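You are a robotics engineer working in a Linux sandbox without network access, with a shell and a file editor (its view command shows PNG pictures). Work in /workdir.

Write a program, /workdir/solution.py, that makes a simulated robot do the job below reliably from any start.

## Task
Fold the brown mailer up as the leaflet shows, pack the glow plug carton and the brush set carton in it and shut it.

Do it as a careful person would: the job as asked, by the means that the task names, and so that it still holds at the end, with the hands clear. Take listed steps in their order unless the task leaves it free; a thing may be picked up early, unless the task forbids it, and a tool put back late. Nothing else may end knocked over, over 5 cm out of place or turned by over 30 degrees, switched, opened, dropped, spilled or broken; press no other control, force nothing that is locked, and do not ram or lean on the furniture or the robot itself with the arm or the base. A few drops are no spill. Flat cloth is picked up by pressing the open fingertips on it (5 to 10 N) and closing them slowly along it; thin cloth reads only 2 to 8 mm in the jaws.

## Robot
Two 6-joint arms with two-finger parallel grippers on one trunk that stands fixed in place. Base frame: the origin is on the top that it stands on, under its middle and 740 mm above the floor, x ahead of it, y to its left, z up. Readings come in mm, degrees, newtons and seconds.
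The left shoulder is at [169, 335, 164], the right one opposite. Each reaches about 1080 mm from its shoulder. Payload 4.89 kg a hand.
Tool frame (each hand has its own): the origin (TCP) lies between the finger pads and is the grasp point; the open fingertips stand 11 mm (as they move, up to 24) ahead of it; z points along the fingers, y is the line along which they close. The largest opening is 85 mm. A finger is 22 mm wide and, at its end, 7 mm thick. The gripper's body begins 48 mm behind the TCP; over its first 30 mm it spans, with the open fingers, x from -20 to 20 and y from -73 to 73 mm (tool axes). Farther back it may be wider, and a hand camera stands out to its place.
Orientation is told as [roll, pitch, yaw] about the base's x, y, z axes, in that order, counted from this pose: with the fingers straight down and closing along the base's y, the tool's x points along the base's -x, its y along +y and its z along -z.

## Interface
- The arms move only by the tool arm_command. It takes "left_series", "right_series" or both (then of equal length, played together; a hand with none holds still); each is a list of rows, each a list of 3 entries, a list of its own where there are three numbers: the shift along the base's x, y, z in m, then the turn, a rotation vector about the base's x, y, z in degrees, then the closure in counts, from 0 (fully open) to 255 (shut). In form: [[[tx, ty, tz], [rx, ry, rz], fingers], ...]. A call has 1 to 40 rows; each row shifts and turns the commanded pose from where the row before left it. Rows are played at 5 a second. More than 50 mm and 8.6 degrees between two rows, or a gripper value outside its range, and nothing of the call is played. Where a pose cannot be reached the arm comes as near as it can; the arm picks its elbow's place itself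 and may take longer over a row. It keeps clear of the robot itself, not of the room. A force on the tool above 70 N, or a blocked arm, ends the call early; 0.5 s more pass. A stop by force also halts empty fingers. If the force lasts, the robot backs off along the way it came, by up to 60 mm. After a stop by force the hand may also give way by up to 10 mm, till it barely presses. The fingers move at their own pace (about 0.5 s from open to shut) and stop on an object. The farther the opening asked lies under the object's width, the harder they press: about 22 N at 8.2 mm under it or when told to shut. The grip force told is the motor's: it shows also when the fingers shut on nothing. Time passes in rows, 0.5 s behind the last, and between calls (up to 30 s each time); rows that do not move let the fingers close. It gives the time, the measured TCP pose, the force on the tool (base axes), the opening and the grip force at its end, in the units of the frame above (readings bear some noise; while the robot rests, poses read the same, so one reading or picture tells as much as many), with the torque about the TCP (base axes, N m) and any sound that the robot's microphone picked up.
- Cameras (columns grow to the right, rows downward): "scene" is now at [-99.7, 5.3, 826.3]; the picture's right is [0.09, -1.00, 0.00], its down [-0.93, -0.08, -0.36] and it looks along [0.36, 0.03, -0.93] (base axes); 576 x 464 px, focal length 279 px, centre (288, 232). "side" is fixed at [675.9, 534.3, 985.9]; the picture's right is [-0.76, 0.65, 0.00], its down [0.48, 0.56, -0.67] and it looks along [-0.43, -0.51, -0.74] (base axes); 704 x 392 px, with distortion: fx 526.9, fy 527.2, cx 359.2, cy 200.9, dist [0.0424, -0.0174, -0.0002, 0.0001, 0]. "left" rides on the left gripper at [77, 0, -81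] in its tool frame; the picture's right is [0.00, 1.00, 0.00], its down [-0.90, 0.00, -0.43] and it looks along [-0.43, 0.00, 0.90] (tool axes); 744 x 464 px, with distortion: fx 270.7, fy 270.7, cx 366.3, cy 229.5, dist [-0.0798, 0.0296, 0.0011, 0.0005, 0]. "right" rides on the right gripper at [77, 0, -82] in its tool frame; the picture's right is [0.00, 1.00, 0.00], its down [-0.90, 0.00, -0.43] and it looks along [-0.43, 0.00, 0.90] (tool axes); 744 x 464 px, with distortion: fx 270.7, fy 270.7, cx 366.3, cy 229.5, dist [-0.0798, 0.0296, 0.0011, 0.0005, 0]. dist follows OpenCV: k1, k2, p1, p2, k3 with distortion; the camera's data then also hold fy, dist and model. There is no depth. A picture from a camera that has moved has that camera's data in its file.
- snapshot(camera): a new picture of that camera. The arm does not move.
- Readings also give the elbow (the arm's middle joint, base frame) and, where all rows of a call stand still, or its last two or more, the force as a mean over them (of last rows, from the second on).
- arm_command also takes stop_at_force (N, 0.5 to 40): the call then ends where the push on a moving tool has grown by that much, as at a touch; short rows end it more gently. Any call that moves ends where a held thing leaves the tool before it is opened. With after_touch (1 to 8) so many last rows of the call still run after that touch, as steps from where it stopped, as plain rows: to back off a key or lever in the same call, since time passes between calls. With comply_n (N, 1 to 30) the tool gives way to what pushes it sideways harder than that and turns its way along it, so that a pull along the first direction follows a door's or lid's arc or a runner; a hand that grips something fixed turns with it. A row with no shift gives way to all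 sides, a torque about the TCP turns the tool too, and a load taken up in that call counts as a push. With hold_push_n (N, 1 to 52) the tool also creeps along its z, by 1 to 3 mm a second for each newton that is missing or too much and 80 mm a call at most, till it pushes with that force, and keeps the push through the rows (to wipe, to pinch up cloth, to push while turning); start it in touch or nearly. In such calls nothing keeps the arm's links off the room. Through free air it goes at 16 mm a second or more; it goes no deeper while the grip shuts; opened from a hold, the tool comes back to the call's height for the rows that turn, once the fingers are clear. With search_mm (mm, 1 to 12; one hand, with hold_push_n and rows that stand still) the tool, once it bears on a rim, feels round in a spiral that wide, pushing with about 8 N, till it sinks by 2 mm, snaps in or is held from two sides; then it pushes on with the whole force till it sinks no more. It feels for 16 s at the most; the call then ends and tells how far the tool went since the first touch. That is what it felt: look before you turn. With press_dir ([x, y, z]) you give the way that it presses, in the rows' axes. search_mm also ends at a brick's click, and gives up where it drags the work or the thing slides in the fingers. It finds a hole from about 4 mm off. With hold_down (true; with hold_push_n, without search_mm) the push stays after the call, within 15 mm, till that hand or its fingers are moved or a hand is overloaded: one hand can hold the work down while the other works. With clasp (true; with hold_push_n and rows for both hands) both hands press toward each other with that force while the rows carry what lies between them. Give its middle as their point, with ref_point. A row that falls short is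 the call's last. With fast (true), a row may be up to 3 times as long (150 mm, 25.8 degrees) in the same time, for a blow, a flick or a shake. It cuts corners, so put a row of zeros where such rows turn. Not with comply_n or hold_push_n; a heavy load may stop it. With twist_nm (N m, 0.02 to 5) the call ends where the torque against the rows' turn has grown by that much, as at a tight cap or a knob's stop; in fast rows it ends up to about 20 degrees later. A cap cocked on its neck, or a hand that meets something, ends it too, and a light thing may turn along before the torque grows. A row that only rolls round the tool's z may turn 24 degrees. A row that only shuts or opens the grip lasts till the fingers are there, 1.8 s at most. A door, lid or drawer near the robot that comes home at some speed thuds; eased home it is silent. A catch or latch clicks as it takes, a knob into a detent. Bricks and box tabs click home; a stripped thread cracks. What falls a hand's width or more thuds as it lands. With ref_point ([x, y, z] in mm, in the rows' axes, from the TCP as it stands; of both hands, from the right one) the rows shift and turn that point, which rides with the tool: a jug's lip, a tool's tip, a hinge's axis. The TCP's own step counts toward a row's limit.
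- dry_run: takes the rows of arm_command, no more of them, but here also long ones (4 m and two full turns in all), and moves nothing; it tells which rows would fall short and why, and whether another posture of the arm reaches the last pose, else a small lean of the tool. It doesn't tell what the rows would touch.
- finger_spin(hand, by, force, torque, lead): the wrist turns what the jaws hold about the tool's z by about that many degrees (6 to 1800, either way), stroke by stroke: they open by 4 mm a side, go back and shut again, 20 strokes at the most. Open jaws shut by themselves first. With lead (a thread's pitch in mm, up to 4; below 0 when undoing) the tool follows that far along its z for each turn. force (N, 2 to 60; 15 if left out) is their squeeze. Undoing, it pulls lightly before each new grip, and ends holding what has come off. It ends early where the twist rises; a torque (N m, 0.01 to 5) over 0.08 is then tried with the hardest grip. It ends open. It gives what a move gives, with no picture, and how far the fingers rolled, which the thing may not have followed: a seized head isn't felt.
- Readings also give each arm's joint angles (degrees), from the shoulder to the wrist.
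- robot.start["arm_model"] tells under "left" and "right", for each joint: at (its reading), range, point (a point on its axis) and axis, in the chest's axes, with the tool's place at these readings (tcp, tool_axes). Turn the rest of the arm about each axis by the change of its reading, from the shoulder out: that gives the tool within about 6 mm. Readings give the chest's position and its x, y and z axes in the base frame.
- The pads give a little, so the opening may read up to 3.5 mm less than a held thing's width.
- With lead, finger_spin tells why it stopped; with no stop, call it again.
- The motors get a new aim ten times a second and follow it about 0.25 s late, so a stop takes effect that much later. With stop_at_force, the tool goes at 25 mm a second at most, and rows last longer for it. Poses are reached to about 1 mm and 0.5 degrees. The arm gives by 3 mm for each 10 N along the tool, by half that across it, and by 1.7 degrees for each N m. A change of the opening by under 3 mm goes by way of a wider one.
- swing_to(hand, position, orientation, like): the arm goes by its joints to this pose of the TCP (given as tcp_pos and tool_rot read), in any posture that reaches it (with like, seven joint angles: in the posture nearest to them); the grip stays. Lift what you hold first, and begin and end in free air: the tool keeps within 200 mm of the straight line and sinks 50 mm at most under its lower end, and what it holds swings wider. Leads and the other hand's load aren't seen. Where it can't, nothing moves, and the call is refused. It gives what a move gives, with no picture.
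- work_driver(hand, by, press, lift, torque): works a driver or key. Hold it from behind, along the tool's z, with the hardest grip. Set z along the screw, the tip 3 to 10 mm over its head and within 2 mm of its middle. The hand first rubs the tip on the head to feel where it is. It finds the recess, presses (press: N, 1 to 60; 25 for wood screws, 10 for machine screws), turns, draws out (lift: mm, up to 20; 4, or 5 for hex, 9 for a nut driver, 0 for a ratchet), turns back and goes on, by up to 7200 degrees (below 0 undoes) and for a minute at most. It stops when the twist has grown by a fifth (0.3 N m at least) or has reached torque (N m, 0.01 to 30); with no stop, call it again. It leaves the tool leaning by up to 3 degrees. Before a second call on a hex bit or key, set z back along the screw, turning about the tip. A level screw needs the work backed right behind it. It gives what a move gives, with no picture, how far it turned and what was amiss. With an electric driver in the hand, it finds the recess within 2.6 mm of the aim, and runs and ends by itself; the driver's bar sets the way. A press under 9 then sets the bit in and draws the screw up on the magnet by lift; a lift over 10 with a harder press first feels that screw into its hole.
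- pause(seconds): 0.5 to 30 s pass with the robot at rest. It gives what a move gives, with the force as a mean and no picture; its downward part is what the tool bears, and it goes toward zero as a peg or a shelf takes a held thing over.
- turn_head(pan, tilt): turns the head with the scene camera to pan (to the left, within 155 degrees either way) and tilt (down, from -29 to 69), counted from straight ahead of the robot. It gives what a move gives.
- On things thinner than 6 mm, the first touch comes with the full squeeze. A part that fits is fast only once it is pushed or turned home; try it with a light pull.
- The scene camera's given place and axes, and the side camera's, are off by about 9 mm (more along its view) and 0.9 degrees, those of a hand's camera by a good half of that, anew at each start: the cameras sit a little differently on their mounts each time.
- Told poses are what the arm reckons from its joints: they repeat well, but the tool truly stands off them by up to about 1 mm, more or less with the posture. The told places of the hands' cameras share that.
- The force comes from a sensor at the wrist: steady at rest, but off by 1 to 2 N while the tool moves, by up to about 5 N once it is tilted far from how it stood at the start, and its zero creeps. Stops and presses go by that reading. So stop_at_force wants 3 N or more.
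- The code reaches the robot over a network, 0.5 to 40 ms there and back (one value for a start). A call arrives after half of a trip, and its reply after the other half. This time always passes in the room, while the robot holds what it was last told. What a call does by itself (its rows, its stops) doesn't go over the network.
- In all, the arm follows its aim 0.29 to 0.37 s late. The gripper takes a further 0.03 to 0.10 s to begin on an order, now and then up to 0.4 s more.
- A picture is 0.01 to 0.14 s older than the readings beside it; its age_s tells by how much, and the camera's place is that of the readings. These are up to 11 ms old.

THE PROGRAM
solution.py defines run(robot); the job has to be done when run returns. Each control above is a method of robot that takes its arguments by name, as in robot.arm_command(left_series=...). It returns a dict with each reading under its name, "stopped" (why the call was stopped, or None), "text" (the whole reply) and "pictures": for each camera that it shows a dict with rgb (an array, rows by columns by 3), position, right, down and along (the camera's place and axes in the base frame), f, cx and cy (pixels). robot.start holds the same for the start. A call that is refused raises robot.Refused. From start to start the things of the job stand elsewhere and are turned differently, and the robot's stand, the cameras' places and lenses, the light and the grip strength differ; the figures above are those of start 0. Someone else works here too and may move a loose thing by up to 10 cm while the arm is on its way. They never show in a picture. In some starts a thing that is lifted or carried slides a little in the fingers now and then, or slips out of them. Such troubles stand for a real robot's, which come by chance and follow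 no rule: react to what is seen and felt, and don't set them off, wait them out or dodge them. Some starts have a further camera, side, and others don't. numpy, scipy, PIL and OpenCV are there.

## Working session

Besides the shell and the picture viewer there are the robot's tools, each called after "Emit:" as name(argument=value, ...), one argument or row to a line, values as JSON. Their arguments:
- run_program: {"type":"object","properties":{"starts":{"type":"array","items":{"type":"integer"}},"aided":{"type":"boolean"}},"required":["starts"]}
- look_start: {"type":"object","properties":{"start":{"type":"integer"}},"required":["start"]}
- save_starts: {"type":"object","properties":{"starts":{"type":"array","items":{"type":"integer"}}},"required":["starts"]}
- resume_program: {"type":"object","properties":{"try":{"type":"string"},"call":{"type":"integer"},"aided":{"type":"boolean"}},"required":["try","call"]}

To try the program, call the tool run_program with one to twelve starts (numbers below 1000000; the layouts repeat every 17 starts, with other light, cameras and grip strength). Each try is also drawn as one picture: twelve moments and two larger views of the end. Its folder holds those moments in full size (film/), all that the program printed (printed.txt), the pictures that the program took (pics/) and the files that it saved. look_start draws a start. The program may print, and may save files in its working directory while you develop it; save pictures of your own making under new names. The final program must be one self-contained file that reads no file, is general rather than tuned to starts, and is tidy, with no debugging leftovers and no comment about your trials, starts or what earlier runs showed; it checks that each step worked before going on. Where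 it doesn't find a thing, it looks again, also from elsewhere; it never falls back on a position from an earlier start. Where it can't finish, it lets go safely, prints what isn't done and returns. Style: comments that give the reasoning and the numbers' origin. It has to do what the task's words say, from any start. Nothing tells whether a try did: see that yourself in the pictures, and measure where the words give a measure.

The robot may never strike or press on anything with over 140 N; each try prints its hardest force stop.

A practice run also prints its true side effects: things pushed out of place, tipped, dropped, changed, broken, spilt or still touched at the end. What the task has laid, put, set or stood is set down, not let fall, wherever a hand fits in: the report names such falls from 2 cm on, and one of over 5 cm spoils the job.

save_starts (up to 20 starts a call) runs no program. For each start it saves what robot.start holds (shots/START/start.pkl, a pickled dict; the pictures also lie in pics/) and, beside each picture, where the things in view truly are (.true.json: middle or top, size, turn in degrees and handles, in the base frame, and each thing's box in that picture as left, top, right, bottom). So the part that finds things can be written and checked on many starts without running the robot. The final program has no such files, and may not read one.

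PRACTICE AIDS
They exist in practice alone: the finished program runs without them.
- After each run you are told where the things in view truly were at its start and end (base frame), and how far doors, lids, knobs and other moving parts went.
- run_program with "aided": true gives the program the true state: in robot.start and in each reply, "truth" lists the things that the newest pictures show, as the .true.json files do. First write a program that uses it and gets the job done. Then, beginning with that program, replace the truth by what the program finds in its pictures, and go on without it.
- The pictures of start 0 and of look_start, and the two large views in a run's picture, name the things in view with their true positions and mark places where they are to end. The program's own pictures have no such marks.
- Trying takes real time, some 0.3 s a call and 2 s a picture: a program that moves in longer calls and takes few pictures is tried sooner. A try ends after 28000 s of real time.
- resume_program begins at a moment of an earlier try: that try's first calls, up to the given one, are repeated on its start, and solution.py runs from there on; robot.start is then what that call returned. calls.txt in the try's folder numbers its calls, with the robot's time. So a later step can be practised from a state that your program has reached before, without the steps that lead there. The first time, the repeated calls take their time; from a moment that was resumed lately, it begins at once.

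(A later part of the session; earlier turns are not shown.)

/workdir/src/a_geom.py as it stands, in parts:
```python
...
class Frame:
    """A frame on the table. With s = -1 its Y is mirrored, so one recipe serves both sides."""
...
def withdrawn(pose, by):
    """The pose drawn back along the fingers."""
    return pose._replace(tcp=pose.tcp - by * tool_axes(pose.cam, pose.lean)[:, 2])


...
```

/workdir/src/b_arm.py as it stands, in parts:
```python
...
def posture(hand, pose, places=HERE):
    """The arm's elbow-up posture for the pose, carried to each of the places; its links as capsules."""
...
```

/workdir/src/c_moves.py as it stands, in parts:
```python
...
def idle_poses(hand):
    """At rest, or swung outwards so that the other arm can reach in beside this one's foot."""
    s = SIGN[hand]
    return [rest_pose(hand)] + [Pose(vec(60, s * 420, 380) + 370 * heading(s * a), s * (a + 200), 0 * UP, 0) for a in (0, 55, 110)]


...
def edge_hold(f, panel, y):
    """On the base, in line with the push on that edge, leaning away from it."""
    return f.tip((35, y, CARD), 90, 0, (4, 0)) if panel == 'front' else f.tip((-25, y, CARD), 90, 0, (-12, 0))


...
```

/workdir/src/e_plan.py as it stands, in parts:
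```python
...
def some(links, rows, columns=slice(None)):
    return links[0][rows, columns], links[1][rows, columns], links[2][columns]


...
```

```bash
cd /workdir; cat src/f_job.py; cat dev/dbg.py dev/off.py dev/clr.py dev/m.py dev/tail.sh dev/fake.py
```

```text
# ---------------------------------------------------------------- the job

LID_RAISED = {'back': 31, 'tuck': 35}


class Job:
    def __init__(self, robot):
        self.robot, self.hands = robot, Hands(robot)
        self.frame, self.folds, self.planner, self.cartons = None, {}, None, {}

    # ------------------------------------------------------------ looking

    def view(self, camera):
        picture = self.robot.snapshot(camera=camera)['pictures'][camera]
        links = [posture(hand, self.hands.pose(hand)).links for hand in HANDS] + [MAST]
        return View(camera, picture, [np.concatenate([part[i][0] if i < 2 else part[i] for part in links]) for i in range(3)])

    def look(self):
        self.robot.snapshot(camera='scene')
        self.frame = self.robot.f
        for name in ('front', 'back', 'tuck'):
            if name in self.folds and name in self.robot.folds:
                self.folds[name] = round(self.robot.folds[name])
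        for carton in CARTONS:
            t = self.robot.truth.get(carton.name)
            if t:
                self.cartons[carton] = vec(*t['centre'][:2], t['yaw'])

    def footprint(self, carton):
        return filled(Frame(*self.cartons[carton]).world(carton_corners(carton)))

    def blank(self):
        """The part of the plan that the mailer covers."""
        return np.any([filled(self.frame.world(np.pad(PANELS[name].outline, ((0, 0), (0, 1))) @ rotation.T + shift))
                       for name, (rotation, shift) in placed(self.folds).items()], 0)

    def arrange(self, handled=None):
        """Tell the planner what is in the way: of the mailer, or else of the carton that is handled."""
        self.planner.room.arrange([self.footprint(carton) for carton in self.cartons if carton != handled],
                                  handled and self.blank())

    def survey(self):
        self.robot.turn_head(pan=0, tilt=69)
        views = [self.view('scene')]
        for hand in HANDS:
            here = self.hands.pose(hand)
            self.hands.move(hand, here._replace(tcp=vec(*here.tcp[:2], 380)))
        for hand in sorted(HANDS, key=lambda h: -SIGN[h] * self.hands.pose(h).tcp[1]):
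            self.hands.move(hand, raised(rest_pose(hand), 80), rest_pose(hand))
        views += [self.view(camera) for camera in ('scene', *HANDS)]
        self.look()
        import pickle; pickle.dump((views, self.frame.place, dict((tuple(c), p) for c, p in self.cartons.items())) and [(v.name, v.picture, v.links) for v in views], open('survey.pkl', 'wb'))
        self.planner = Planner(Room(views, np.any([self.blank()] + [self.footprint(c) for c in self.cartons], 0)))

    # ------------------------------------------------------------ getting about

    def travel(self, hand, pose, heights=(275, 350, 440)):
        hands = self.hands
        hands.settle(hand)
        points = self.frame.world(card_points(self.folds))
        routes = self.planner.routes(hand, hands.pose(hand), pose, hands.pose(OTHER[hand]), points[points[:, 2] > 12], heights)
        way = next((way for way in routes if hands.can(hand, *way)), None)
        if way:
            hands.move(hand, *way)
        if norm(hands.pose(hand).tcp - pose.tcp) > 6:
            raise Trouble(f'the {hand} arm finds no way to where it should go')

    def retire(self, hand, pose=None):
        pose = pose or rest_pose(hand)
        if norm(self.hands.pose(hand).tcp - pose.tcp) > 10:
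            self.travel(hand, pose)

    def hold(self, hand, pose, force):
        """The arm gives by 1 mm for 3 N, so it goes on pressing while the other works."""
        self.travel(hand, withdrawn(pose, 120))
        self.hands.move(hand, withdrawn(pose, 15), withdrawn(pose, 4), raised(pose, -force / 3))

    def let_go(self, hand):
        self.hands.move(hand, withdrawn(self.hands.pose(hand), 120))
        self.retire(hand)

    def prepare(self, step, then=None):
        """Slide the mailer to a fit place for the step, if need be. Returns the way to do it."""
        for _ in range(4):
            step = step._replace(folds=dict(self.folds))
            way = self.planner.ways(step, self.frame)[0]
            if way.margin >= ENOUGH:
                break
            handle = front_grip_needs if 'front' in self.folds else tuck_grip_needs
            slide = self.planner.slide(handle, step, then, self.frame)
            if not slide:
                break
            self.slide(handle, *slide)
            self.look()
        print(step.needs.__name__, way, self.frame.place)
        if way.margin < -3:
            raise Trouble('no place was found where the arms can do the next step')
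        return way.hand, self.frame.side(way.s), way.option

    def slide(self, handle, grip, places):
        hands, hand = self.hands, grip.hand
        print('slide', grip, np.array(places).round().tolist())

        def at(place, w):
            return handle(Frame(*place, grip.s), self.folds, *grip.option)[1][0][0]._replace(w=w)
        self.travel(hand, withdrawn(at(places[0], 38), 70))
        hands.move(hand, at(places[0], 38), step=25)
        hands.grip(hand, 0)
        path = [place for a, b in zip(places, places[1:]) for place in between(a, b, int(effort(a, b) / 22) + 2)[1:]]
        hands.move(hand, *[raised(at(place, 0), 1.5) for place in path], step=30)
        hands.move(hand, at(places[-1], 0))
        hands.grip(hand, 30)
        hands.move(hand, withdrawn(at(places[-1], 30), 70), step=25)
        self.frame = Frame(*places[-1])
        self.retire(hand)

    # ------------------------------------------------------------ the cartons

    def reach(self, hand, idle, poses):
        """Bring the hand to the first of these low poses, if it can go through them all."""
        try:
            self.retire(OTHER[hand], idle)
            self.travel(hand, poses[0], (150, 90, 275, 350))
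        except Trouble:
            return False
        return self.hands.can(hand, *poses[1:])

    def pick(self, carton, suits):
        """Take the carton up with a grasp that suits, first shoving it to where that can be done."""
        hands = self.hands
        for _ in range(6):
            self.arrange(carton)
            place = self.cartons[carton]
            grasps, worth = self.planner.grasps(carton, place[None])
            fit = (grasps[i] for i in np.argsort(-worth[:, 0]) if worth[i, 0] > 0 and suits(grasps[i]))
            for grasp in itertools.islice(fit, 3):
                pose = carton_grasp(Frame(*place), carton, grasp.cam, grasp.lean)
                print('grasp', carton.name, place, grasp.hand, grasp.idle.tcp, grasp[2:], worth.max())
                if self.reach(grasp.hand, grasp.idle, [raised(pose, 45), pose]):
                    hands.move(grasp.hand, raised(pose, 20), pose, step=25)
                    hands.grip(grasp.hand, 0)
                    if abs(hands.width(grasp.hand) - carton.size[1] + 1) < 5:
                        return grasp
                    hands.move(grasp.hand, pose, raised(pose, 45))
                    break
            else:
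                hand, _, poses = next((nudge for nudge in self.planner.nudges(carton, place)[:5] if self.reach(*nudge)), (None,) * 3)
                if not hand:
                    break
                print('nudge', carton.name, place, hand, poses[2].tcp - poses[1].tcp)
                hands.move(hand, *poses[1:], step=15)
                self.retire(hand)
            self.look()
        raise Trouble(f'the {carton.name} could not be picked up')

    def park(self, carton):
        """Put the carton out of the blank's way, where it is easily picked up again."""
        hands = self.hands
        self.arrange(carton)
        while aloofness(self.cartons[carton]) < 0 or self.planner.grasps(carton, self.cartons[carton][None])[1].max() < 10:
            grasp = self.pick(carton, lambda grasp: self.planner.parking(carton, grasp) is not None)
            hand, spot = grasp.hand, self.planner.parking(carton, grasp)
            print('park', spot)
            down = carton_grasp(Frame(*spot), carton, grasp.cam, grasp.lean, shut=True)
            self.travel(hand, raised(down, 26), (55, 130))
            hands.move(hand, raised(down, 0.5), step=13)
            hands.grip(hand, carton.size[1] + 24)
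            hands.move(hand, raised(hands.pose(hand), 45))
            self.cartons[carton] = spot
            self.retire(hand)
            self.retire(OTHER[hand])
            self.look()
            self.arrange(carton)

    # ------------------------------------------------------------ the walls

    def lift_edge(self, hand, f, panel, y, cam, top=80):
        """Press a fingertip's side against the card's edge and take it up by friction."""
        hands, length = self.hands, EDGE[panel]

        def at(u, a=0):
            return edge_pose(f, panel, y, cam, u, a)
        outward = at(1).tcp - at(0).tcp
        self.travel(hand, raised(at(length + 8), 100))
        free = hands.weigh(hand, raised(at(length + 8), 12))
        if (hands.weigh(hand, at(length + 8), step=4) - free)[2] > 7:
            raise Trouble(f'the fingers came down on the {panel} instead of beside it')
        u = length - 3.5
        for _ in range(6):
            push = (hands.weigh(hand, at(u), step=5) - free) @ outward
            if push > 11:
                break
            u -= min((13.5 - push) / 2.8, 3)
        else:
            raise Trouble(f'the edge of the {panel} was not felt')
        u += (push - 14) / 2.8
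        hands.move(hand, *[at(u - 1.5 * a / top, 0.96 * a) for a in (3, 7, 12, 18, *steps(25, top, 7.5))])
        if norm(hands.force(hand) - free) < 1.5:
            raise Trouble(f'the {panel} slipped off the fingers')
        hands.wait(2)
        hands.move(hand, at(length + 8, top - 12), at(length + 20, 48), raised(at(length + 20, 48), 40), step=20)

    def raise_front(self, then):
        hand, f, (y, cam) = self.prepare(Step(front_edge_needs, None), then)
        self.hold(OTHER[hand], edge_hold(f, 'front', y), 24)
        self.lift_edge(hand, f, 'front', y, cam)
        self.folds['front'] = 39
        self.retire(hand)
        self.let_go(OTHER[hand])
        self.look()

    def raise_lid(self, then):
        """The tuck, stood up and pinched, is the handle: lid and back wall rise as one."""
        hands = self.hands
        hand, f, (y, cam) = self.prepare(Step(tuck_edge_needs, None), then)
        self.hold(OTHER[hand], edge_hold(f, 'tuck', y), 24)
        self.lift_edge(hand, f, 'tuck', y, cam)
        catch = tuck_catch(f, y)
        self.travel(hand, catch[0], (110, 200))
        self.look()
        hands.move(hand, *catch[1:], step=20)
        hands.move(hand, *[tuck_grip(f, a, 0, min(90, 62 + a), y) for a in steps(0, 75, 7.5)])
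        hands.wait(3)
        self.look()
        hands.move(hand, *[tuck_grip(f, a, 0, min(90, a + 40), y) for a in steps(68, 33, 8)])
        free = hands.aim[hand]._replace(w=30)
        hands.move(hand, free, withdrawn(free, 70), step=25)
        self.folds.update(LID_RAISED)
        self.retire(hand)
        self.let_go(OTHER[hand])
        self.look()

    def sweep(self, hand, there, back):
        self.travel(hand, there[0])
        self.hands.move(hand, there[1])
        self.hands.move(hand, *there[2:], step=25)
        self.hands.wait(DWELL)
        self.robot.snapshot(camera='scene')
        self.hands.move(hand, *back, step=30)

    def square_wall(self, wall, then):
        hand, f, (y, cam) = self.prepare(Step({'back': back_needs, 'front': front_needs}[wall], None), then)
        self.hold(OTHER[hand], flap_hold(f, y), 20)
        self.sweep(hand, *{'back': back_sweep, 'front': front_sweep}[wall](f, cam))
        self.folds[wall] = 88
        self.retire(hand)
        self.let_go(OTHER[hand])
        self.look()

    def stand_walls(self):
        hands = self.hands
        edges = [Step(needs, {}) for needs in (tuck_edge_needs, front_edge_needs)]
        for _ in range(5):
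            tuck, front = (self.planner.ways(step, self.frame)[0].margin for step in edges)
            push = max(tuck, front) < ENOUGH and self.planner.push(self.frame, edges)
            if not push:
                break
            hand, way = push
            print('push', hand, self.frame.local(way[2].tcp), way[3].tcp - way[2].tcp, shoved(self.frame, self.frame.local(way[2].tcp), way[3].tcp - way[2].tcp))
            self.travel(hand, way[0])
            hands.move(hand, *way[1:], raised(way[-1], 40), step=12)
            self.retire(hand)
            self.look()
        half = {'front': 39, **LID_RAISED}
        if tuck >= min(front, ENOUGH):
            self.raise_lid(None)
            self.raise_front(Step(back_needs, half))
        else:
            self.raise_front(None)
            self.raise_lid(Step(back_needs, half))
        self.square_wall('back', Step(front_needs, {**half, 'back': 88}))
        self.square_wall('front', Step(side_needs, STANDING))

    # ------------------------------------------------------------ the sides

    def close_side(self, sides):
        hands = self.hands
        hand, f, _ = self.prepare(Step(side_needs, None, sides))
        holder, way = OTHER[hand], clamp_way(f)
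        self.travel(holder, way[0])
        hands.move(holder, *way[1:], step=25)
        hands.grip(holder, 0)
        hands.move(holder, clamp_pose(f, 8), clamp_pose(f, -2), step=4)
        for ear in EARS:
            self.sweep(hand, *ear_sweep(f, ear))
            self.folds[ear, f.s] = 90
        self.roll(hand, f)
        self.folds.update({(name, f.s): 90 for name in FLAP})
        self.sweep(hand, *wing_sweep(f))
        self.folds['wing', f.s] = 90
        self.retire(hand)
        hands.move(holder, clamp_pose(f, 8), *way[::-1], step=25)
        self.retire(holder)
        self.look()
        return f.s

    def roll(self, hand, f):
        hands, holder = self.hands, OTHER[hand]
        enter, rise, tip, home = roll_way(f)
        hands.move(holder, clamp_pose(f, 8), clamp_pose(f, 8, 0, 8), step=4, swing=2)
        self.robot.snapshot(camera='scene')
        self.travel(hand, enter[0])
        hands.move(hand, *enter[1:], step=20)
        hands.move(holder, clamp_pose(f, 8), clamp_pose(f, -4), step=4, swing=2)
        hands.move(hand, *rise, step=20)
        hands.move(hand, *tip, step=10)
        self.robot.snapshot(camera='scene')
        hands.heard = ''
        hands.move(hand, *home[:3], step=10, swing=5)
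        hands.move(hand, *home[3:], step=1.5)
        self.robot.snapshot(camera='scene')
        for z, step in ((12, 4), (6, 2), (1, 2)):
            hands.move(hand, lock_pose(f, z, 0), step=step)
        print('clicks', hands.heard.count('click'))
        hands.move(hand, lock_pose(f, 16, 0), lock_pose(f, 16, 30), lock_pose(f, 45, 30, 15), lock_pose(f, 100, 30, 6))
        if hands.heard.count('click') < 2:
            self.robot.snapshot(camera='scene')
            raise Trouble('no click')
"""development harness: loads src/*.py into one namespace and adds logging / truth"""
import glob,re,time
for _f in sorted(glob.glob('/workdir/src/*.py')): exec(compile(open(_f).read(),_f,'exec'))
np.set_printoptions(precision=1,suppress=True,linewidth=200)
TN={'front wall':'front','back wall':'back','lid':'lid','tuck flap':'tuck'}
for _n,_s in (('left',1),('right',-1)):
    for _a,_b in (('front ear','front ear'),('back ear','back ear'),('lid wing','wing'),('outer wall','outer'),('wall top','top'),('inner wall','inner')): TN[_n+' '+_a]=(_b,_s)
def short(n): return n if isinstance(n,str) else ''.join(w[0] for w in n[0].split())+'+-'[n[1]<0]
def extra(text): return ' | '.join(l for l in text.split('\n') if not l.startswith(('time','left_','right_','chest','head pan','left joint','right joint','truth','stops so')))[:170]
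class Spy:
    def __init__(s,robot):
        s.robot=robot; s.start=robot.start; s.Refused=robot.Refused; s.n=0; s.log=open('log.txt','w'); s.truth={}; s.f=Frame(0,0,0); s.folds={}; s.take(robot.start); s.show=False; s.hands=None
    def take(s,r):
        s.new={}
        for t in r.get('truth',[]) or []:
            n=t['name'].replace('brown mailer ',''); s.truth[n]=t
            if n in TN: s.folds[TN[n]]=s.new[TN[n]]=t['now']
            if n=='brown mailer': s.f=Frame(*t['centre'][:2],t['yaw']+90); s.new['pose']=t
    def say(s,line,show=False):
        print(line,file=s.log,flush=True)
        if show or s.show: print(line)
    def arm_command(s,**kw):
        r=s.robot.arm_command(**kw); s.n+=1; ex=extra(r['text']).replace('; the commanded pose is now the measured one','')
        for h in HANDS:
            if h+'_series' in kw:
                H=Hands.__new__(Hands); H.reading=r; H.opening={h:0}; F=s.f.side(1)
                s.say(f"#{s.n} {r['time']:.0f}s {h[0]}{len(kw[h+'_series'])} tip{F.local(H.fingertips(h))} F{H.force(h)@F.axes} w{H.width(h)} oF{H.force(OTHER[h])@F.axes} el{r[h+'_joint angles'][3]:.0f} j7 {r[h+'_joint angles'][6]:.0f} {ex}",bool(ex) and 'left the tool' not in ex and 'as much as was asked' not in ex)
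        return r
    def snapshot(s,camera):
        r=s.robot.snapshot(camera=camera); s.n+=1; s.take(r); t=s.new.pop('pose',None)
        s.say(f"#{s.n} {camera} "+' '.join(f'{short(k)}={v:.0f}' for k,v in s.new.items() if abs(v)>1.5)+(f" at{t['centre']} {t['yaw']+90:.0f} tilt{t['tilt']}" if t else ''),s.loud)
        return r
    loud=True
    def __getattr__(s,name):
        def call(**kw):
            r=getattr(s.robot,name)(**kw); s.n+=1; s.say(f"#{s.n} {name} "+(r["text"][-150:] if "would fall" in r["text"] else "ok") if name=="dry_run" else f"#{s.n} {name} {kw}"); return r
        return call

def rows_of(last,path):
    rows=[]
    for pose in path:
        change = tool_axes(pose.cam, pose.lean) @ tool_axes(last.cam, last.lean).T
        rows.append([((pose.tcp - last.tcp) / 1000).tolist(), Rotation.from_matrix(change).as_rotvec(degrees=True).tolist(), int(round(255 * (1 - pose.w / 85.2)))])
        last=pose
    return rows
"""offline helpers: rooms of the saved starts"""
import sys,pickle,json,glob; sys.path.insert(0,'/workdir/dev')
from dbg import *
from PIL import Image
class Still:
    def __init__(s,start): s.start=start
def start(n):
    d=pickle.load(open(f'/workdir/shots/{n}/start.pkl','rb')); T={}
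    for f in glob.glob(f'/workdir/shots/{n}/pics/*.true.json'):
        for t in json.load(open(f))['things']: T[t['name']]=t
    return d,T
def links_of(H):
    L=[posture(h,H.pose(h)).links for h in HANDS]+[MAST]
    return np.vstack([l[0][0] for l in L]),np.vstack([l[1][0] for l in L]),np.hstack([l[2] for l in L])
def foot(t):
    f=Frame(*t['centre'][:2],t['yaw']); return filled(f.world([(a*t['size'][0]/2,b*t['size'][1]/2,0) for a in(1,-1) for b in(1,-1)]))
def room_of(n):
    d,T=start(n); H=Hands(Still(d)); m=T['brown mailer']; f=Frame(*m['centre'][:2],m['yaw']+90)
    views=[View(c,d['pictures'][c],links_of(H)) for c in ('scene',)]
    cov=np.any([filled(f.world(np.pad(p.outline,((0,0),(0,1))))) for p in PANELS.values()]+[foot(T[k]) for k in ('glow plug carton','brush set carton') if k in T],0)
    return Room(views,cov),f,T,views
ORDER=[2,3,7,9,10,12,14,0,1,4,5,6,8,11,13,15,16]
def sheet(tiles,cols,name='pics/t.png'):
    tiles=list(tiles)+[tiles[0]*0]*(-len(tiles)%cols)
    Image.fromarray(np.vstack([np.hstack(tiles[i:i+cols]) for i in range(0,len(tiles),cols)])).save(name)
if __name__=='__main__':
    tiles=[]
    for n in ORDER:
        r,f,T,v=room_of(n); im=np.zeros(PLAN.shape,np.uint8); im[r.inside>0]=90; im[r.mat,1]=150; im[r.height>0,0]=(120+r.height[r.height>0]/2); im[~v[0].shows(PLAN,'clear'),2]=200
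        im=im[::-1,::-1].copy(); cv2.putText(im,str(n),(5,20),0,0.7,(255,255,0),2); tiles.append(im)
    sheet(tiles,5)
"""clearance of the gripper's point cloud from the panels"""
import sys; sys.path.insert(0,'/workdir/dev')
from dbg import *
from geo import cloud
def pdist(P,n,T):
    R,t=T[n]; q=(P-t)@R; out=np.array(PANELS[n].outline,float); e=np.roll(out,-1,0)-out
    d=q[:,None,:2]-out; k=np.clip((d*e).sum(-1)/(e*e).sum(-1),0,1); de=np.linalg.norm(d-k[...,None]*e,axis=-1).min(1)
    cr=d[...,0]*e[:,1]-d[...,1]*e[:,0]; de[(cr>0).all(1)|(cr<0).all(1)]=0
    return np.hypot(de,q[:,2]-1.5).min()-1.5
def wcloud(p): R=tool_axes(p.cam,p.lean); return {k:p.tcp+v@R.T for k,v in cloud(p.w).items()}
def clear(p,folds,lim=8,skip=()):
    T=placed(folds); out=[]
    for k,P in wcloud(p).items():
        if P[:,2].min()<lim and k!='pad': out.append((round(P[:,2].min()),k+'-table'))
        for n in PANELS:
            if n in skip: continue
            d=pdist(P,n,T)
            if d<lim: out.append((round(d),k+'-'+short(n)))
    return ' '.join(f'{b}:{a}' for a,b in sorted(out))
def between(p,q):
    from scipy.spatial import cKDTree
    return round(cKDTree(np.vstack(list(wcloud(p).values()))).query(np.vstack(list(wcloud(q).values())))[0].min())
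F0=Frame(0,0,0)
"""montage of pictures: m.py out crop(x0,y0,x1,y1) scale cols files..."""
import sys,numpy as np
from PIL import Image,ImageDraw
crop=tuple(map(int,sys.argv[1].split(','))); sc=float(sys.argv[2]); cols=int(sys.argv[3]); ims=[]
for f in sys.argv[4:]:
    im=Image.open(f).convert('RGB').crop(crop); im=im.resize((int(im.width*sc),int(im.height*sc)),Image.LANCZOS); ImageDraw.Draw(im).text((3,3),f.split('/')[-1],fill=(255,255,0)); ims.append(np.array(im))
while len(ims)%cols: ims.append(ims[0]*0)
Image.fromarray(np.vstack([np.hstack(ims[i:i+cols]) for i in range(0,len(ims),cols)])).save('/workdir/pics/t.png')
#!/bin/bash
# usage: tail.sh run start lines
tail -n ${3:-20} /workdir/runs/$1_start$2/log.txt | cut -c1-220
"""runs solution.py against a kinematic stand-in, to catch slips of the pen"""
import sys; sys.path.insert(0,'/workdir/dev')
from off import *
import dbg,os
class Fake:
    class Refused(Exception): pass
    def __init__(s,n):
        d,T=start(n); s.d=d; s.T=T; H=Hands(Still(d)); s.p={h:[H.pose(h).tcp,H.axes(h),85] for h in HANDS}; s.t=0; s.start=s.read(); s.first=True
    def read(s):
        r=dict(stopped=None,text='click click',time=s.t,pictures=s.d['pictures'],truth=list(s.T.values()) if s.t==0 else [])
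        for h,(p,R,w) in s.p.items(): r.update({h+'_tcp_pos':p.copy(),h+'_tool_rot':Rotation.from_matrix(R@np.diag([-1.,1,-1])).as_euler('xyz',degrees=True),h+'_force':[0,0,0],h+'_gripper_width':w,h+'_finger_force':0,h+'_joint angles':[0]*7})
        return r
    def snapshot(s,camera): return s.read()
    def pause(s,seconds): s.t+=seconds; return s.read()
    def turn_head(s,**k): return s.read()
    def arm_command(s,left_series=None,right_series=None,**kw):
        for h,rows in (('left',left_series),('right',right_series)):
            for d,rv,c in rows or []:
                assert norm(vec(*d))<=.05 and norm(vec(*rv))<=8.6,(d,rv)
                P=s.p[h]; P[0]=P[0]+1000*np.array(d); P[1]=turn(rv)@P[1]; P[2]=85.2*(1-c/255); s.t+=.2
        s.t+=.5; return s.read()
if __name__=='__main__':
    os.chdir('/tmp'); Spy.say=lambda *a: None
    def look(j):
        j.frame=j.frame or j.robot.f
        if not j.cartons:
            for c in CARTONS: t=j.robot.truth[c.name]; j.cartons[c.name]=vec(*t['centre'][:2],t['yaw'])
    Job.look=look; Job.lift_edge=lambda j,h,f,p,y,cam: j.travel(h,raised(edge_pose(f,p,y,cam,70),100))
    Hands.width=lambda s,h: 49
    ns={}; exec(open('/workdir/solution.py').read(),ns)
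    for n in map(int,sys.argv[1:]): r=Fake(n); t=time.time(); print('==',n); ns['run'](r); print('sim',round(r.t),'real',round(time.time()-t))
```

View /workdir/start0/pics/000_scene.png

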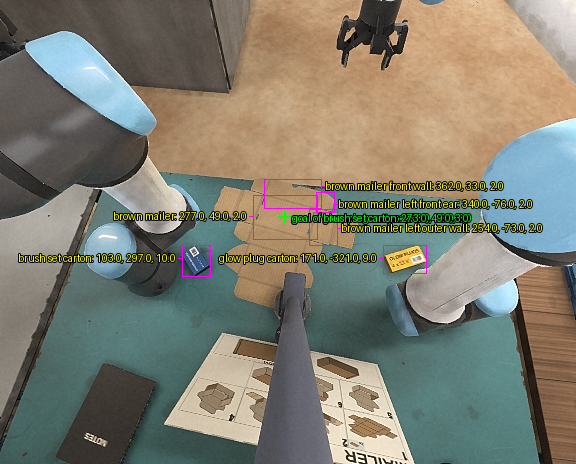

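View /workdir/start0/pics/000_side.png

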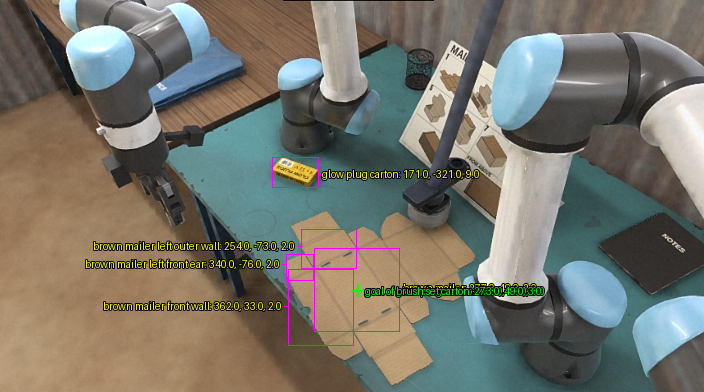

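```bash
cd /workdir; grep -v dry_run runs/064_start0/log.txt | cut -c1-190 | tail -n 95
```

```text
#96 174s l1 tip[-68.4  25.8  26.7] F[ 3.3 -0.8  9.1] w6.8 oF[ 0.3  1.2 -0.3] el98 j7 109 
#97 177s l13 tip[17.6 44.7 30.3] F[-3.3  1.5 13.9] w3.6 oF[ 0.1  1.  -0.2] el104 j7 57 
#98 178s l1 tip[17.6 45.  29.9] F[-1.4  2.9 17.7] w4.0 oF[-0.2  1.  -0.1] el104 j7 57 
#99 180s l1 tip[17.3 45.1 31.3] F[-0.9  0.6  1.9] w30.0 oF[-0.4  1.  -0.6] el104 j7 58 
#100 181s l3 tip[19.4 84.8 81.6] F[-0.7 -0.1  1.2] w30.0 oF[ 0.3  1.3 -0.4] el95 j7 59 
#102 186s l20 tip[  23.8 -268.1  281.4] F[-0.9 -0.5 -0.8] w0.0 oF[-0.2  0.8 -1. ] el122 j7 39 
#103 scene front=38 at[289.0, 81.0, 2.0] 81 tilt0
#105 190s r15 tip[-49.4 -42.4 120.7] F[-0.4  0.2 -0.7] w0.0 oF[ 0.6 -0.8 -1.2] el121 j7 50 
#106 191s r5 tip[-24.7 -42.7   2.6] F[-5.7  3.6 20.6] w0.0 oF[ 1.  -0.7 -0.8] el125 j7 52 
#108 198s l29 tip[300.  -41.6  99.1] F[ 0.4 -0.3  2.2] w0.0 oF[-4.6  3.2 20.3] el140 j7 -115 
#109 199s l5 tip[300.  -40.6  11.7] F[ 0.8 -0.1  1.6] w0.0 oF[-4.6  2.9 20.6] el149 j7 -115 
#110 201s l6 tip[300.1 -41.1   0.6] F[-0.2  0.7  6.1] w0.0 oF[-4.9  3.2 20.5] el149 j7 -115 
#111 203s l6 tip[293.4 -42.    0.8] F[14.8 -0.4  1.9] w0.0 oF[-6.6  2.9 20.7] el149 j7 -113 
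#112 206s l13 tip[248.2 -40.7  49.4] F[ 3.3 -0.6  1.2] w0.0 oF[-10.6   1.2  21.2] el145 j7 -119 
#113 pause {'seconds': 2}
#114 210s l5 tip[287.4 -40.7  95.9] F[ 0.1  0.2 -0.5] w0.0 oF[-8.7  0.5 20.8] el140 j7 -120 
#116 214s l14 tip[285.4 -41.7  73.2] F[ 1.  -0.7  0.3] w48.4 oF[-8.   0.8 21.1] el140 j7 -46 
#117 scene front=38 tuck=25 at[289.0, 77.0, 2.0] 81 tilt0
#118 216s l7 tip[237.6 -41.8  21.1] F[ 4.9  0.5 17.1] w5.6 oF[-8.4  0.4 20.7] el147 j7 -39 
#119 219s l11 tip[103.7 -41.2 185. ] F[4.8 0.5 8.7] w3.2 oF[-4.1  0.5 19.7] el124 j7 12 
#120 pause {'seconds': 3}
#121 scene tuck=12 front=38 back=61 lid=19 at[289.0, 78.0, 2.0] 81 tilt0
#122 224s l6 tip[205.3 -42.1 110.9] F[ 4.3 -1.6  3.5] w3.2 oF[-4.5  0.3 19.7] el139 j7 -22 
#123 226s l4 tip[224.7 -40.6 176.5] F[ 0.1 -1.1 -0.3] w30.0 oF[-4.4 -0.2 19.5] el131 j7 -26 
#125 230s l16 tip[237.4  24.9 280. ] F[ 0.9 -1.2 -0.7] w0.0 oF[-3.9  0.2 18.7] el122 j7 40 
#126 231s r3 tip[-46.3 -42.4 119.3] F[-0.8  0.2  0.4] w0.0 oF[ 0.7 -1.  -1. ] el122 j7 50 
#128 235s r15 tip[-387.1  -72.2  281.6] F[-0.8 -0.5 -1. ] w0.0 oF[ 1.3 -0.3 -1.4] el122 j7 40 
#129 scene tuck=30 lid=7 back=26 at[288.0, 78.0, 2.0] 81 tilt0
#131 240s l17 tip[  1.2 205.7 122.9] F[-0.  -0.4  0.8] w59.6 oF[-1.2 -0.7 -0.7] el140 j7 51 
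#132 241s l5 tip[  0.1 205.2   3.1] F[ 1.   2.4 20. ] w63.6 oF[-1.8 -0.9  0.5] el151 j7 51 
#134 249s r36 tip[251.5 -35.6 199.9] F[-0.4  0.1 -0.3] w0.0 oF[ 1.2  1.6 19.7] el46 j7 -113 
#135 250s r3 tip[251.3 -36.3  70.3] F[ 2.3 -0.2  1.6] w0.0 oF[ 1.5  1.6 19.8] el59 j7 -113 
#136 255s r22 tip[ 12.1 -35.7  28.2] F[-1.7  0.4  2.3] w0.0 oF[-0.4  0.4 18.8] el110 j7 -122 
#137 pause {'seconds': 6}
#138 scene tuck=119 back=3 lid=103 front=37 at[286.0, 65.0, 2.0] 78 tilt0
#139 265s r15 tip[112.6 -29.3 221.5] F[-0.3  0.3 -0.3] w0.0 oF[ 0.   0.9 19. ] el80 j7 -118 
#141 273s r35 tip[-369.5  -92.   282.2] F[-1.  -0.  -1.1] w0.0 oF[-0.2  0.8 18.6] el122 j7 40 
#142 274s l3 tip[  2.9 205.5  26.2] F[ 0.2 -0.6  1.4] w59.6 oF[-1.2  0.2 -0.8] el149 j7 50 stopped in row 3 (left hand): the held thing left the tool
#143 275s l3 tip[  3.1 205.3 122.3] F[ 0.2 -0.5  0.6] w59.6 oF[-0.6  0.1 -1.3] el140 j7 50 
#145 279s l17 tip[247.6  36.9 280.3] F[ 0.8  0.2 -1. ] w0.0 oF[-1.  -0.9 -0.5] el122 j7 40 
#146 scene tuck=66 lid=55 back=13 front=37 at[286.0, 65.0, 2.0] 78 tilt0
#148 284s l18 tip[ -0.  205.6 122.7] F[ 0.2 -1.   1.4] w60.4 oF[-0.8 -0.2 -0.2] el140 j7 48 
#149 285s l5 tip[ -0.2 205.2   2.9] F[ 1.9  2.9 21.8] w64.0 oF[-1.4  0.5 -1.1] el151 j7 48 
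#151 293s r37 tip[-153.6  -34.    98. ] F[-1.4 -0.3  0. ] w0.0 oF[ 2.   2.4 23.1] el141 j7 -140 
#152 294s r2 tip[-131.   -34.5   10.1] F[-0.9  0.6 -0.1] w0.0 oF[ 1.8  2.1 22.8] el145 j7 -137 
#153 298s r14 tip[ -9.  -34.2  28.8] F[-2.9  0.5  4.5] w0.0 oF[ 2.3  1.2 21.9] el127 j7 -125 
#154 pause {'seconds': 6}
#155 scene front=131 back=13 at[293.0, 88.0, 2.0] 84 tilt0
#156 306s r6 tip[-120.9  -19.7  103.4] F[-0.7 -0.1 -0.6] w0.0 oF[ 2.9 -0.2 21.1] el134 j7 -132 
#158 314s r37 tip[-403.4  -48.1  281.5] F[-1.3  0.5 -0.5] w0.0 oF[ 2.5  0.4 20.8] el122 j7 39 
#159 315s l3 tip[ -3.1 208.8  26.3] F[-0.3 -0.1  1.7] w59.2 oF[-1.   0.2 -0.1] el149 j7 49 stopped in row 3 (left hand): the held thing left the tool
#160 316s l3 tip[ -3.  207.8 122.8] F[ 0.  -1.1  0.4] w60.0 oF[-0.8  0.2 -1.1] el139 j7 48 
#162 321s l18 tip[227.8  17.2 280.3] F[ 0.2 -0.5 -0.6] w0.0 oF[-1.8  0.2 -0.1] el122 j7 40 
#163 scene tuck=66 lid=55 back=13 front=76 at[293.0, 87.0, 2.0] 84 tilt0
#165 327s l19 tip[-78.8  26.7  97.3] F[-0.3 -0.6  1.2] w38.0 oF[-1.  -0.4 -0.5] el114 j7 48 
#166 329s l3 tip[-61.9  26.5  28.8] F[-0.8 -0.2  2. ] w38.0 oF[-1.4 -0.  -0.9] el121 j7 46 
#167 330s l1 tip[-61.5  26.4  27.6] F[-0.4 -0.3  2.7] w2.8 oF[-1.3 -0.5 -1.1] el121 j7 46 
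#168 331s l4 tip[-44.9  72.4  29.6] F[-0.3 -0.7  1.6] w2.8 oF[-1.  -0.3 -0.7] el130 j7 27 
#169 332s l1 tip[-45.2  72.1  27.7] F[-0.8 -1.2  1.8] w2.8 oF[-0.4 -0.5 -0.8] el130 j7 27 
#170 333s l1 tip[-45.3  72.2  28.2] F[-0.7 -0.9  1.6] w30.0 oF[-0.4 -0.4 -0.8] el130 j7 27 
#171 334s l3 tip[-60.9  79.4  96.1] F[-1.  -0.6  1.3] w30.0 oF[-0.7  0.1 -1.1] el123 j7 29 
#173 339s l21 tip[229.9  17.2 281.5] F[ 0.8 -0.9 -1.1] w0.0 oF[-0.8  0.2 -0.6] el122 j7 39 
#174 scene tuck=66 lid=55 back=13 front=76 at[269.0, 89.0, 2.0] 60 tilt0
#176 344s l20 tip[-89.7  51.1 129.4] F[ 0.5 -0.4  1.3] w32.0 oF[-0.8 -0.  -1.1] el128 j7 23 
#177 346s l7 tip[-54.4  50.6  14. ] F[-4.   2.1 18.6] w38.8 oF[-1.1 -1.2 -0.9] el140 j7 18 
#178 347s l1 tip[-54.8  50.4  15.5] F[-6.4  2.9 22.9] w33.2 oF[-1.4 -1.2 -0.4] el140 j7 19 
#179 348s l4 tip[-56.3  49.9  12.7] F[-11.    5.6  39.1] w35.6 oF[-1.4 -1.  -0.5] el139 j7 20 
#181 354s r25 tip[  73.  -195.2   76. ] F[-0.4 -0.5 -1.4] w0.0 oF[-3.1  0.3 17.3] el100 j7 -48 
#182 355s r2 tip[  92.1 -149.5   27.9] F[ 0.3 -1.7 -1.2] w0.0 oF[-0.7  1.  17.7] el103 j7 -42 
#183 359s r17 tip[ 27.2 -56.1  30.1] F[-0.8 -1.5 -2.6] w0.0 oF[-0.7  0.5 17.4] el120 j7 -36 
#184 pause {'seconds': 6}
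#185 scene front=28 o+=3 back=13 lid=53 at[290.0, 122.0, 11.0] 60 tilt10
#186 367s r7 tip[ -37.1 -155.5   79.5] F[ 0.2 -0.9 -0.5] w0.0 oF[ 0.1  0.6 18.1] el114 j7 -51 
#188 370s r11 tip[-140.  -177.8   90.8] F[-1.2 -0.9  0.5] w0.0 oF[-0.8  0.7 18.2] el123 j7 -47 
#189 371s r2 tip[-131.4 -147.8   27.4] F[-0.2 -0.5 -0.6] w0.0 oF[-0.6  0.6 17.6] el128 j7 -44 
#190 375s r17 tip[-62.3 -56.3  27.9] F[-0.  -0.9 -0.7] w0.0 oF[-0.2  0.3 18.1] el122 j7 -28 
#191 pause {'seconds': 6}
#192 scene front=28 o+=3 back=13 at[290.0, 122.0, 11.0] 60 tilt11
#193 384s r7 tip[ -69.7 -138.7   91.4] F[-0.3 -0.3 -1.9] w0.0 oF[-0.5  0.3 17.4] el116 j7 -38 
#194 386s l7 tip[-92.1  52.3  18.2] F[-0.3 -4.8 11.6] w32.0 oF[-0.8 -0.7 -1.4] el145 j7 20 
#195 scene front=31 back=13 at[290.0, 124.0, 2.0] 59 tilt0
#197 389s r11 tip[ -56.2 -252.2  107.8] F[-0.1 -0.3  0.1] w0.0 oF[-0.3 -3.6 11.7] el105 j7 -44 
#198 391s r7 tip[ -56.6 -226.2   10.3] F[-1.  -0.7 -0.3] w0.0 oF[-0.1 -3.3 11.6] el113 j7 -42 
#199 393s l7 tip[-94.3  47.7   3. ] F[ 4.3  0.8 22.6] w0.0 oF[-0.8 -0.2 -0.4] el141 j7 18 
#200 396s r11 tip[ -58.3 -116.9   93.8] F[-0.8 -0.1 -0.5] w30.0 oF[ 4.6  0.7 22.7] el115 j7 -31 
#201 399s r10 tip[-58.2 -86.   50.7] F[-0.5  0.6 -0.8] w30.0 oF[ 4.3  0.4 22.3] el120 j7 -20 
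#202 scene front=25 o-=2 o+=2 back=13 at[291.0, 122.0, 24.0] 59 tilt25
#203 401s r8 tip[ -6.2 -78.4  26.9] F[-0.4  0.6 -0.2] w34.0 oF[ 4.   0.4 22. ] el134 j7 -16 
#204 404s r9 tip[ -6.2 -85.6  31.3] F[-0.5  0.4 -0.3] w0.0 oF[ 4.1  0.8 22.1] el134 j7 -17 
#205 scene o-=2 front=25 o+=2 back=13 lid=54 at[291.0, 122.0, 24.0] 59 tilt25
#206 405s r5 tip[ -6.1 -85.5  12.3] F[-0.4 -0.   0.4] w0.0 oF[ 4.2  0.6 22.3] el134 j7 -17 
#207 406s r3 tip[ -6.  -85.6   8.7] F[-1.5  0.9  6.9] w0.0 oF[ 3.9  0.6 22.3] el134 j7 -17 
#208 408s r3 tip[ -6.1 -85.6   8.5] F[-3.5  1.  17.2] w0.0 oF[ 3.8  0.7 22.3] el134 j7 -17 
#209 410s r7 tip[-49.9 -85.9 100.7] F[-0.4  0.2 -0.8] w30.0 oF[ 3.8  0.7 21.8] el116 j7 -17 
#210 scene back=13 at[294.0, 127.0, 2.0] 59 tilt0
```

```bash
cd /workdir; grep -v dry_run runs/064_start4/log.txt | cut -c1-220 | tail -n 24; ls runs/064_start4 runs/064_start4/pics | head -50
```

```text
#62 115s r30 tip[ 81.  325.6 282.1] F[-0.6  0.4  2.6] w0.0 oF[-0.3  1.   0.4] el122 j7 40 
#63 scene front=38 at[242.0, 15.0, 2.0] 204 tilt0
#65 123s l12 tip[-110.3   25.5   83.1] F[-0.3  0.7  0.5] w38.0 oF[-0.9  1.1  2. ] el110 j7 130 
#66 125s l3 tip[-70.7  25.   25.4] F[-0.3  1.  -0.1] w38.0 oF[-0.6  0.8  2.1] el117 j7 134 
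#67 126s l1 tip[-68.2  25.7  28.5] F[ 4.4  0.1 12.9] w6.0 oF[0.  0.8 2.1] el116 j7 133 
#68 134s l38 tip[24.2  9.5 31.6] F[-2.1  2.6 14.5] w4.0 oF[ 0.1 -0.3  1.7] el106 j7 52 
#69 135s l1 tip[24.5  9.9 31.1] F[-1.8  1.3 16.9] w4.4 oF[0.1 0.3 2.3] el106 j7 53 
#70 137s l1 tip[24.8 10.1 32.4] F[-0.1 -0.2 -1.5] w30.0 oF[-0.2  0.2  2.1] el106 j7 54 
#71 138s l3 tip[53.2 36.5 82.1] F[-0.3 -0.7 -2.2] w30.0 oF[-0.4  0.2  1.8] el98 j7 54 
#73 143s l21 tip[-174.9 -251.5  281.8] F[-0.1  0.5  0.6] w0.0 oF[-0.4  1.1  1.8] el122 j7 39 
#74 scene front=38 at[270.0, 65.0, 2.0] 72 tilt0
#76 146s r14 tip[-49.  -42.4 120.7] F[-0.4 -0.3  1.3] w0.0 oF[-0.2 -0.6  0.4] el126 j7 60 
#77 148s r5 tip[-25.4 -41.8   3.5] F[-9.2  1.5 23.2] w0.0 oF[-0.5 -0.6  0.2] el130 j7 62 
#79 155s l30 tip[299.4 -41.6 100.6] F[0.1 0.3 0.6] w0.0 oF[-6.4  2.6 25.7] el137 j7 -117 
#80 156s l5 tip[299.5 -41.4  12.9] F[ 0.1  0.3 -0.1] w0.0 oF[-5.3  3.3 25.1] el144 j7 -117 
#81 158s l6 tip[299.5 -41.4   0.8] F[ 0.3 -0.1  0.1] w0.0 oF[-5.4  2.9 25.2] el145 j7 -117 
#82 160s l6 tip[293.9 -41.8   1.6] F[17.7  0.6 -0.1] w0.0 oF[-7.7  2.2 25.8] el145 j7 -115 
#83 163s l13 tip[249.7 -42.2  55.1] F[ 5.  -0.8  8.2] w0.0 oF[-9.9  1.8 26.1] el140 j7 -120 
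#84 pause {'seconds': 2}
#85 167s l5 tip[287.5 -40.8  97.4] F[ 0.   0.  -0.1] w0.0 oF[-9.5  1.7 25.6] el136 j7 -122 
#87 171s l14 tip[283.9 -42.7  73.3] F[-0.1 -0.6  0.8] w48.4 oF[-8.9  1.2 25.6] el135 j7 -45 
#88 scene front=38 tuck=40 at[271.0, 64.0, 2.0] 72 tilt0
#89 173s l7 tip[235.6 -41.3  19.3] F[-0.7 -0.   2. ] w2.9 oF[-2.   0.5  3.6] el142 j7 -39 stopped in row 7 (right hand): the force on the tool passed its limit at 70 N (the readings are from after the stop)
#90 174s r1 tip[-24.2 -41.3   3.6] F[-4.5 -0.2 24.4] w0.0 oF[-0.7 -0.7  1.6] el130 j7 62 
runs/064_start4:
calls.txt
film
film.png
log.txt
pics
printed.txt
solution.py
survey.pkl

runs/064_start4/pics:
000_left.json
000_left.png
000_right.json
000_right.png
000_scene.json
000_scene.png
000_side.json
000_side.png
002_scene.json
002_scene.png
008_scene.json
008_scene.png
009_left.json
009_left.png
010_right.json
010_right.png
011_scene.json
011_scene.png
033_scene.json
033_scene.png
054_scene.json
054_scene.png
078_scene.json
078_scene.png
092_scene.json
092_scene.png
108_scene.json
108_scene.png
```

```bash
cd /workdir; cut -c1-230 runs/064_start14/log.txt | tail -n 42; tail -n 12 runs/064_start14/printed.txt | cut -c1-250
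```

```text
#14 22s r23 tip[-73.2 407.8  58.6] F[ 0.2  0.6 -0.1] w75.9 oF[ 0.4 -0.4 -0.2] el88 j7 8 
#15 dry_run ok
#16 23s r2 tip[-72.6 407.8  17.3] F[ 0.6 -1.5  6.8] w77.3 oF[ 0.7 -0.4  0.5] el90 j7 8 
#17 25s r1 tip[-73.3 410.5  17.2] F[-0.1  0.5 29.3] w0.0 oF[0.1 0.  0. ] el89 j7 8 
#18 27s r2 tip[-72.4 407.7  58.3] F[-0.7  0.2 -1. ] w75.9 oF[ 0.4 -0.2  0.2] el88 j7 8 
#19 scene  at[119.0, -154.0, 2.0] -13 tilt0
#20 dry_run ok
#21 30s r5 tip[-39.6 433.4  58.2] F[-0.5  0.4  0. ] w75.9 oF[-0.3 -0.5 -0.2] el83 j7 1 
#22 dry_run ok
#23 31s r2 tip[-39.6 433.2  13.4] F[-0.2  0.1  0.1] w75.9 oF[-0.5 -0.4 -0.1] el85 j7 1 
#24 33s r1 tip[-39.7 433.2   7.6] F[ 0.1  0.4 -0.3] w52.1 oF[-0.5 -0.2 -0.2] el85 j7 1 
#25 dry_run ok
#26 38s r23 tip[ 314.  -291.7   32.4] F[-0.2  0.3 -1.6] w52.1 oF[-0.1 -0.4  0.2] el149 j7 -2 
#27 39s r2 tip[ 314.2 -292.7    8. ] F[ 0.3 -0.3  1. ] w52.1 oF[-0.3 -0.7  0.3] el150 j7 -2 
#28 40s r1 tip[ 314.2 -292.3   13.3] F[-0.  -0.4 -0.5] w76.4 oF[-0.2 -0.7  0.1] el150 j7 -2 
#29 41s r1 tip[ 313.  -291.9   57.9] F[-0.1  0.5 -0.9] w76.4 oF[ 0.4 -0.8  0.2] el147 j7 -2 
#30 dry_run ok
#31 45s r14 tip[ 213.3 -117.5  281. ] F[-1.2 -1.  -0.2] w0.0 oF[ 0.3 -0.2  0.6] el122 j7 40 
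#32 dry_run ok
#33 48s l15 tip[ 69.6 499.2 280.8] F[-0.6  0.1  1.2] w0.0 oF[-0.4 -1.2 -0.1] el122 j7 40 
#34 scene  at[119.0, -154.0, 2.0] -13 tilt0
#35 dry_run ok
#36 56s r17 tip[242.3 -88.2  41.4] F[ 0.1  0.6 -0.8] w0.0 oF[-0.8  0.7  1.4] el148 j7 11 
#37 60s r19 tip[215.1  36.1  40.8] F[-0.2  0.5 -0.5] w0.0 oF[-1.8  0.4  1. ] el139 j7 35 
#38 dry_run ok
#39 64s r17 tip[ 213.2 -117.3  280.8] F[-0.6 -1.1 -0.2] w0.0 oF[-0.7  0.2  0.9] el122 j7 40 
#40 scene  at[113.0, -119.0, 2.0] -4 tilt0
#41 dry_run 0 mm and 0.0 degrees; no clear posture reaches the last pose from here; it does with the tool turned by [-15.0, 1.0, 1.0] degrees about the base axes)
#42 dry_run 0 mm and 0.0 degrees; no clear posture reaches the last pose from here; it does with the tool turned by [-15.0, 1.0, 1.0] degrees about the base axes)
#43 dry_run 0 mm and 0.0 degrees; no clear posture reaches the last pose from here; it does with the tool turned by [-15.0, 1.0, 1.0] degrees about the base axes)
#44 dry_run 0 mm and 0.0 degrees; no clear posture reaches the last pose from here; it does with the tool turned by [-15.0, 1.0, 1.0] degrees about the base axes)
#45 dry_run 0 mm and 0.0 degrees; no clear posture reaches the last pose from here; it does with the tool turned by [-15.0, 1.0, 1.0] degrees about the base axes)
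#46 dry_run 0 mm and 0.0 degrees; no clear posture reaches the last pose from here; it does with the tool turned by [-15.0, 1.0, 1.0] degrees about the base axes)
#47 dry_run 0 mm and 0.0 degrees; no clear posture reaches the last pose from here; it does with the tool turned by [-15.0, 1.0, 1.0] degrees about the base axes)
#48 dry_run 0 mm and 0.0 degrees; no clear posture reaches the last pose from here; it does with the tool turned by [-15.0, 1.0, 1.0] degrees about the base axes)
#49 dry_run 0 mm and 0.0 degrees; no clear posture reaches the last pose from here; it does with the tool turned by [-15.0, 1.0, 1.0] degrees about the base axes)
#50 dry_run 0 mm and 0.0 degrees; no clear posture reaches the last pose from here; it does with the tool turned by [-15.0, 1.0, 1.0] degrees about the base axes)
#51 dry_run 0 mm and 0.0 degrees; no clear posture reaches the last pose from here; it does with the tool turned by [-15.0, 1.0, 1.0] degrees about the base axes)
#52 dry_run 0 mm and 0.0 degrees; no clear posture reaches the last pose from here; it does with the tool turned by [-15.0, 1.0, 1.0] degrees about the base axes)
#53 dry_run 0 mm and 0.0 degrees; no clear posture reaches the last pose from here; it does with the tool turned by [-15.0, 1.0, 1.0] degrees about the base axes)
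#54 dry_run 0 mm and 0.0 degrees; no clear posture reaches the last pose from here; it does with the tool turned by [-15.0, 1.0, 1.0] degrees about the base axes)
#55 dry_run 0 mm and 0.0 degrees; no clear posture reaches the last pose from here; it does with the tool turned by [-15.0, 1.0, 1.0] degrees about the base axes)
#8 left  at[119.0, -154.0, 2.0] -13 tilt0
#9 right  at[119.0, -154.0, 2.0] -13 tilt0
#10 scene  at[119.0, -154.0, 2.0] -13 tilt0
grasp glow plug carton [ 140.  260. -116.] right [-66.5 767.7 380. ] (0, 0) 22.0
#19 scene  at[119.0, -154.0, 2.0] -13 tilt0
grasp glow plug carton [ 178.  277. -111.] right [-66.5 767.7 380. ] (0, 0) 22.0
park [ 360. -510.  140.]
#34 scene  at[119.0, -154.0, 2.0] -13 tilt0
push right [236.  -82.5  24.8] [  6.3 119.8   0. ] [  90.7 -123.     9. ]
#40 scene  at[113.0, -119.0, 2.0] -4 tilt0
front_edge_needs Way(margin=np.float64(8.239791387579182), hand='right', s=-1, option=(28, 180)) [ 113. -119.   -4.]
TROUBLE the left arm finds no way to where it should go
```

```bash
cd /workdir; grep -n "would fall" runs/064_start14/calls.txt | head -3 | cut -c1-600; sed -n 41,42p runs/064_start14/calls.txt | cut -c1-500; cat > /tmp/a.py <<'E'
import sys; sys.path.insert(0,'/workdir/dev')
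from off import *
f=Frame(113,-119,-4,-1)
p=edge_hold(f,'front',28)
for q in (p,withdrawn(p,120)):
  a=posture('left',q); print(q,a.pan,a.elbow,a.roll)
  for idle in idle_poses('right'):
    b=posture('right',idle).links
    G=np.array([[gap(some(a.links,slice(None),slice(i,i+1)),some(b,slice(None),slice(k,k+1)))[0]-GUARDS[i,k] for k in range(12)] for i in range(12)])
    print(G.min().round(),np.unravel_index(G.argmin(),G.shape))
  print([gap(some(a.links,slice(None),slice(i,i+1)),MAST)[0].round() for i in range(12)])
E
python3 /tmp/a.py
```

```text
41 64.3 s dry_run
42 64.3 s dry_run
Pose(tcp=array([ 147.6, -149.5,   26.6]), cam=-94, lean=array([ 4. , -0.3,  0. ]), w=0) [-66.3] [108.7] [152.2]
-6.0 (np.int64(9), np.int64(1))
-29.0 (np.int64(9), np.int64(1))
66.0 (np.int64(9), np.int64(1))
91.0 (np.int64(9), np.int64(0))
[np.float64(309.0), np.float64(279.0), np.float64(158.0), np.float64(142.0), np.float64(213.0), np.float64(117.0), np.float64(107.0), np.float64(130.0), np.float64(120.0), np.float64(205.0), np.float64(152.0), np.float64(143.0)]
Pose(tcp=array([ 156. , -150.1,  146.3]), cam=-94, lean=array([ 4. , -0.3,  0. ]), w=0) [-65.5] [101.2] [151.5]
-36.0 (np.int64(9), np.int64(2))
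-15.0 (np.int64(9), np.int64(2))
26.0 (np.int64(7), np.int64(2))
106.0 (np.int64(9), np.int64(0))
[np.float64(309.0), np.float64(277.0), np.float64(202.0), np.float64(187.0), np.float64(240.0), np.float64(152.0), np.float64(143.0), np.float64(187.0), np.float64(165.0), np.float64(249.0), np.float64(162.0), np.float64(162.0)]
```

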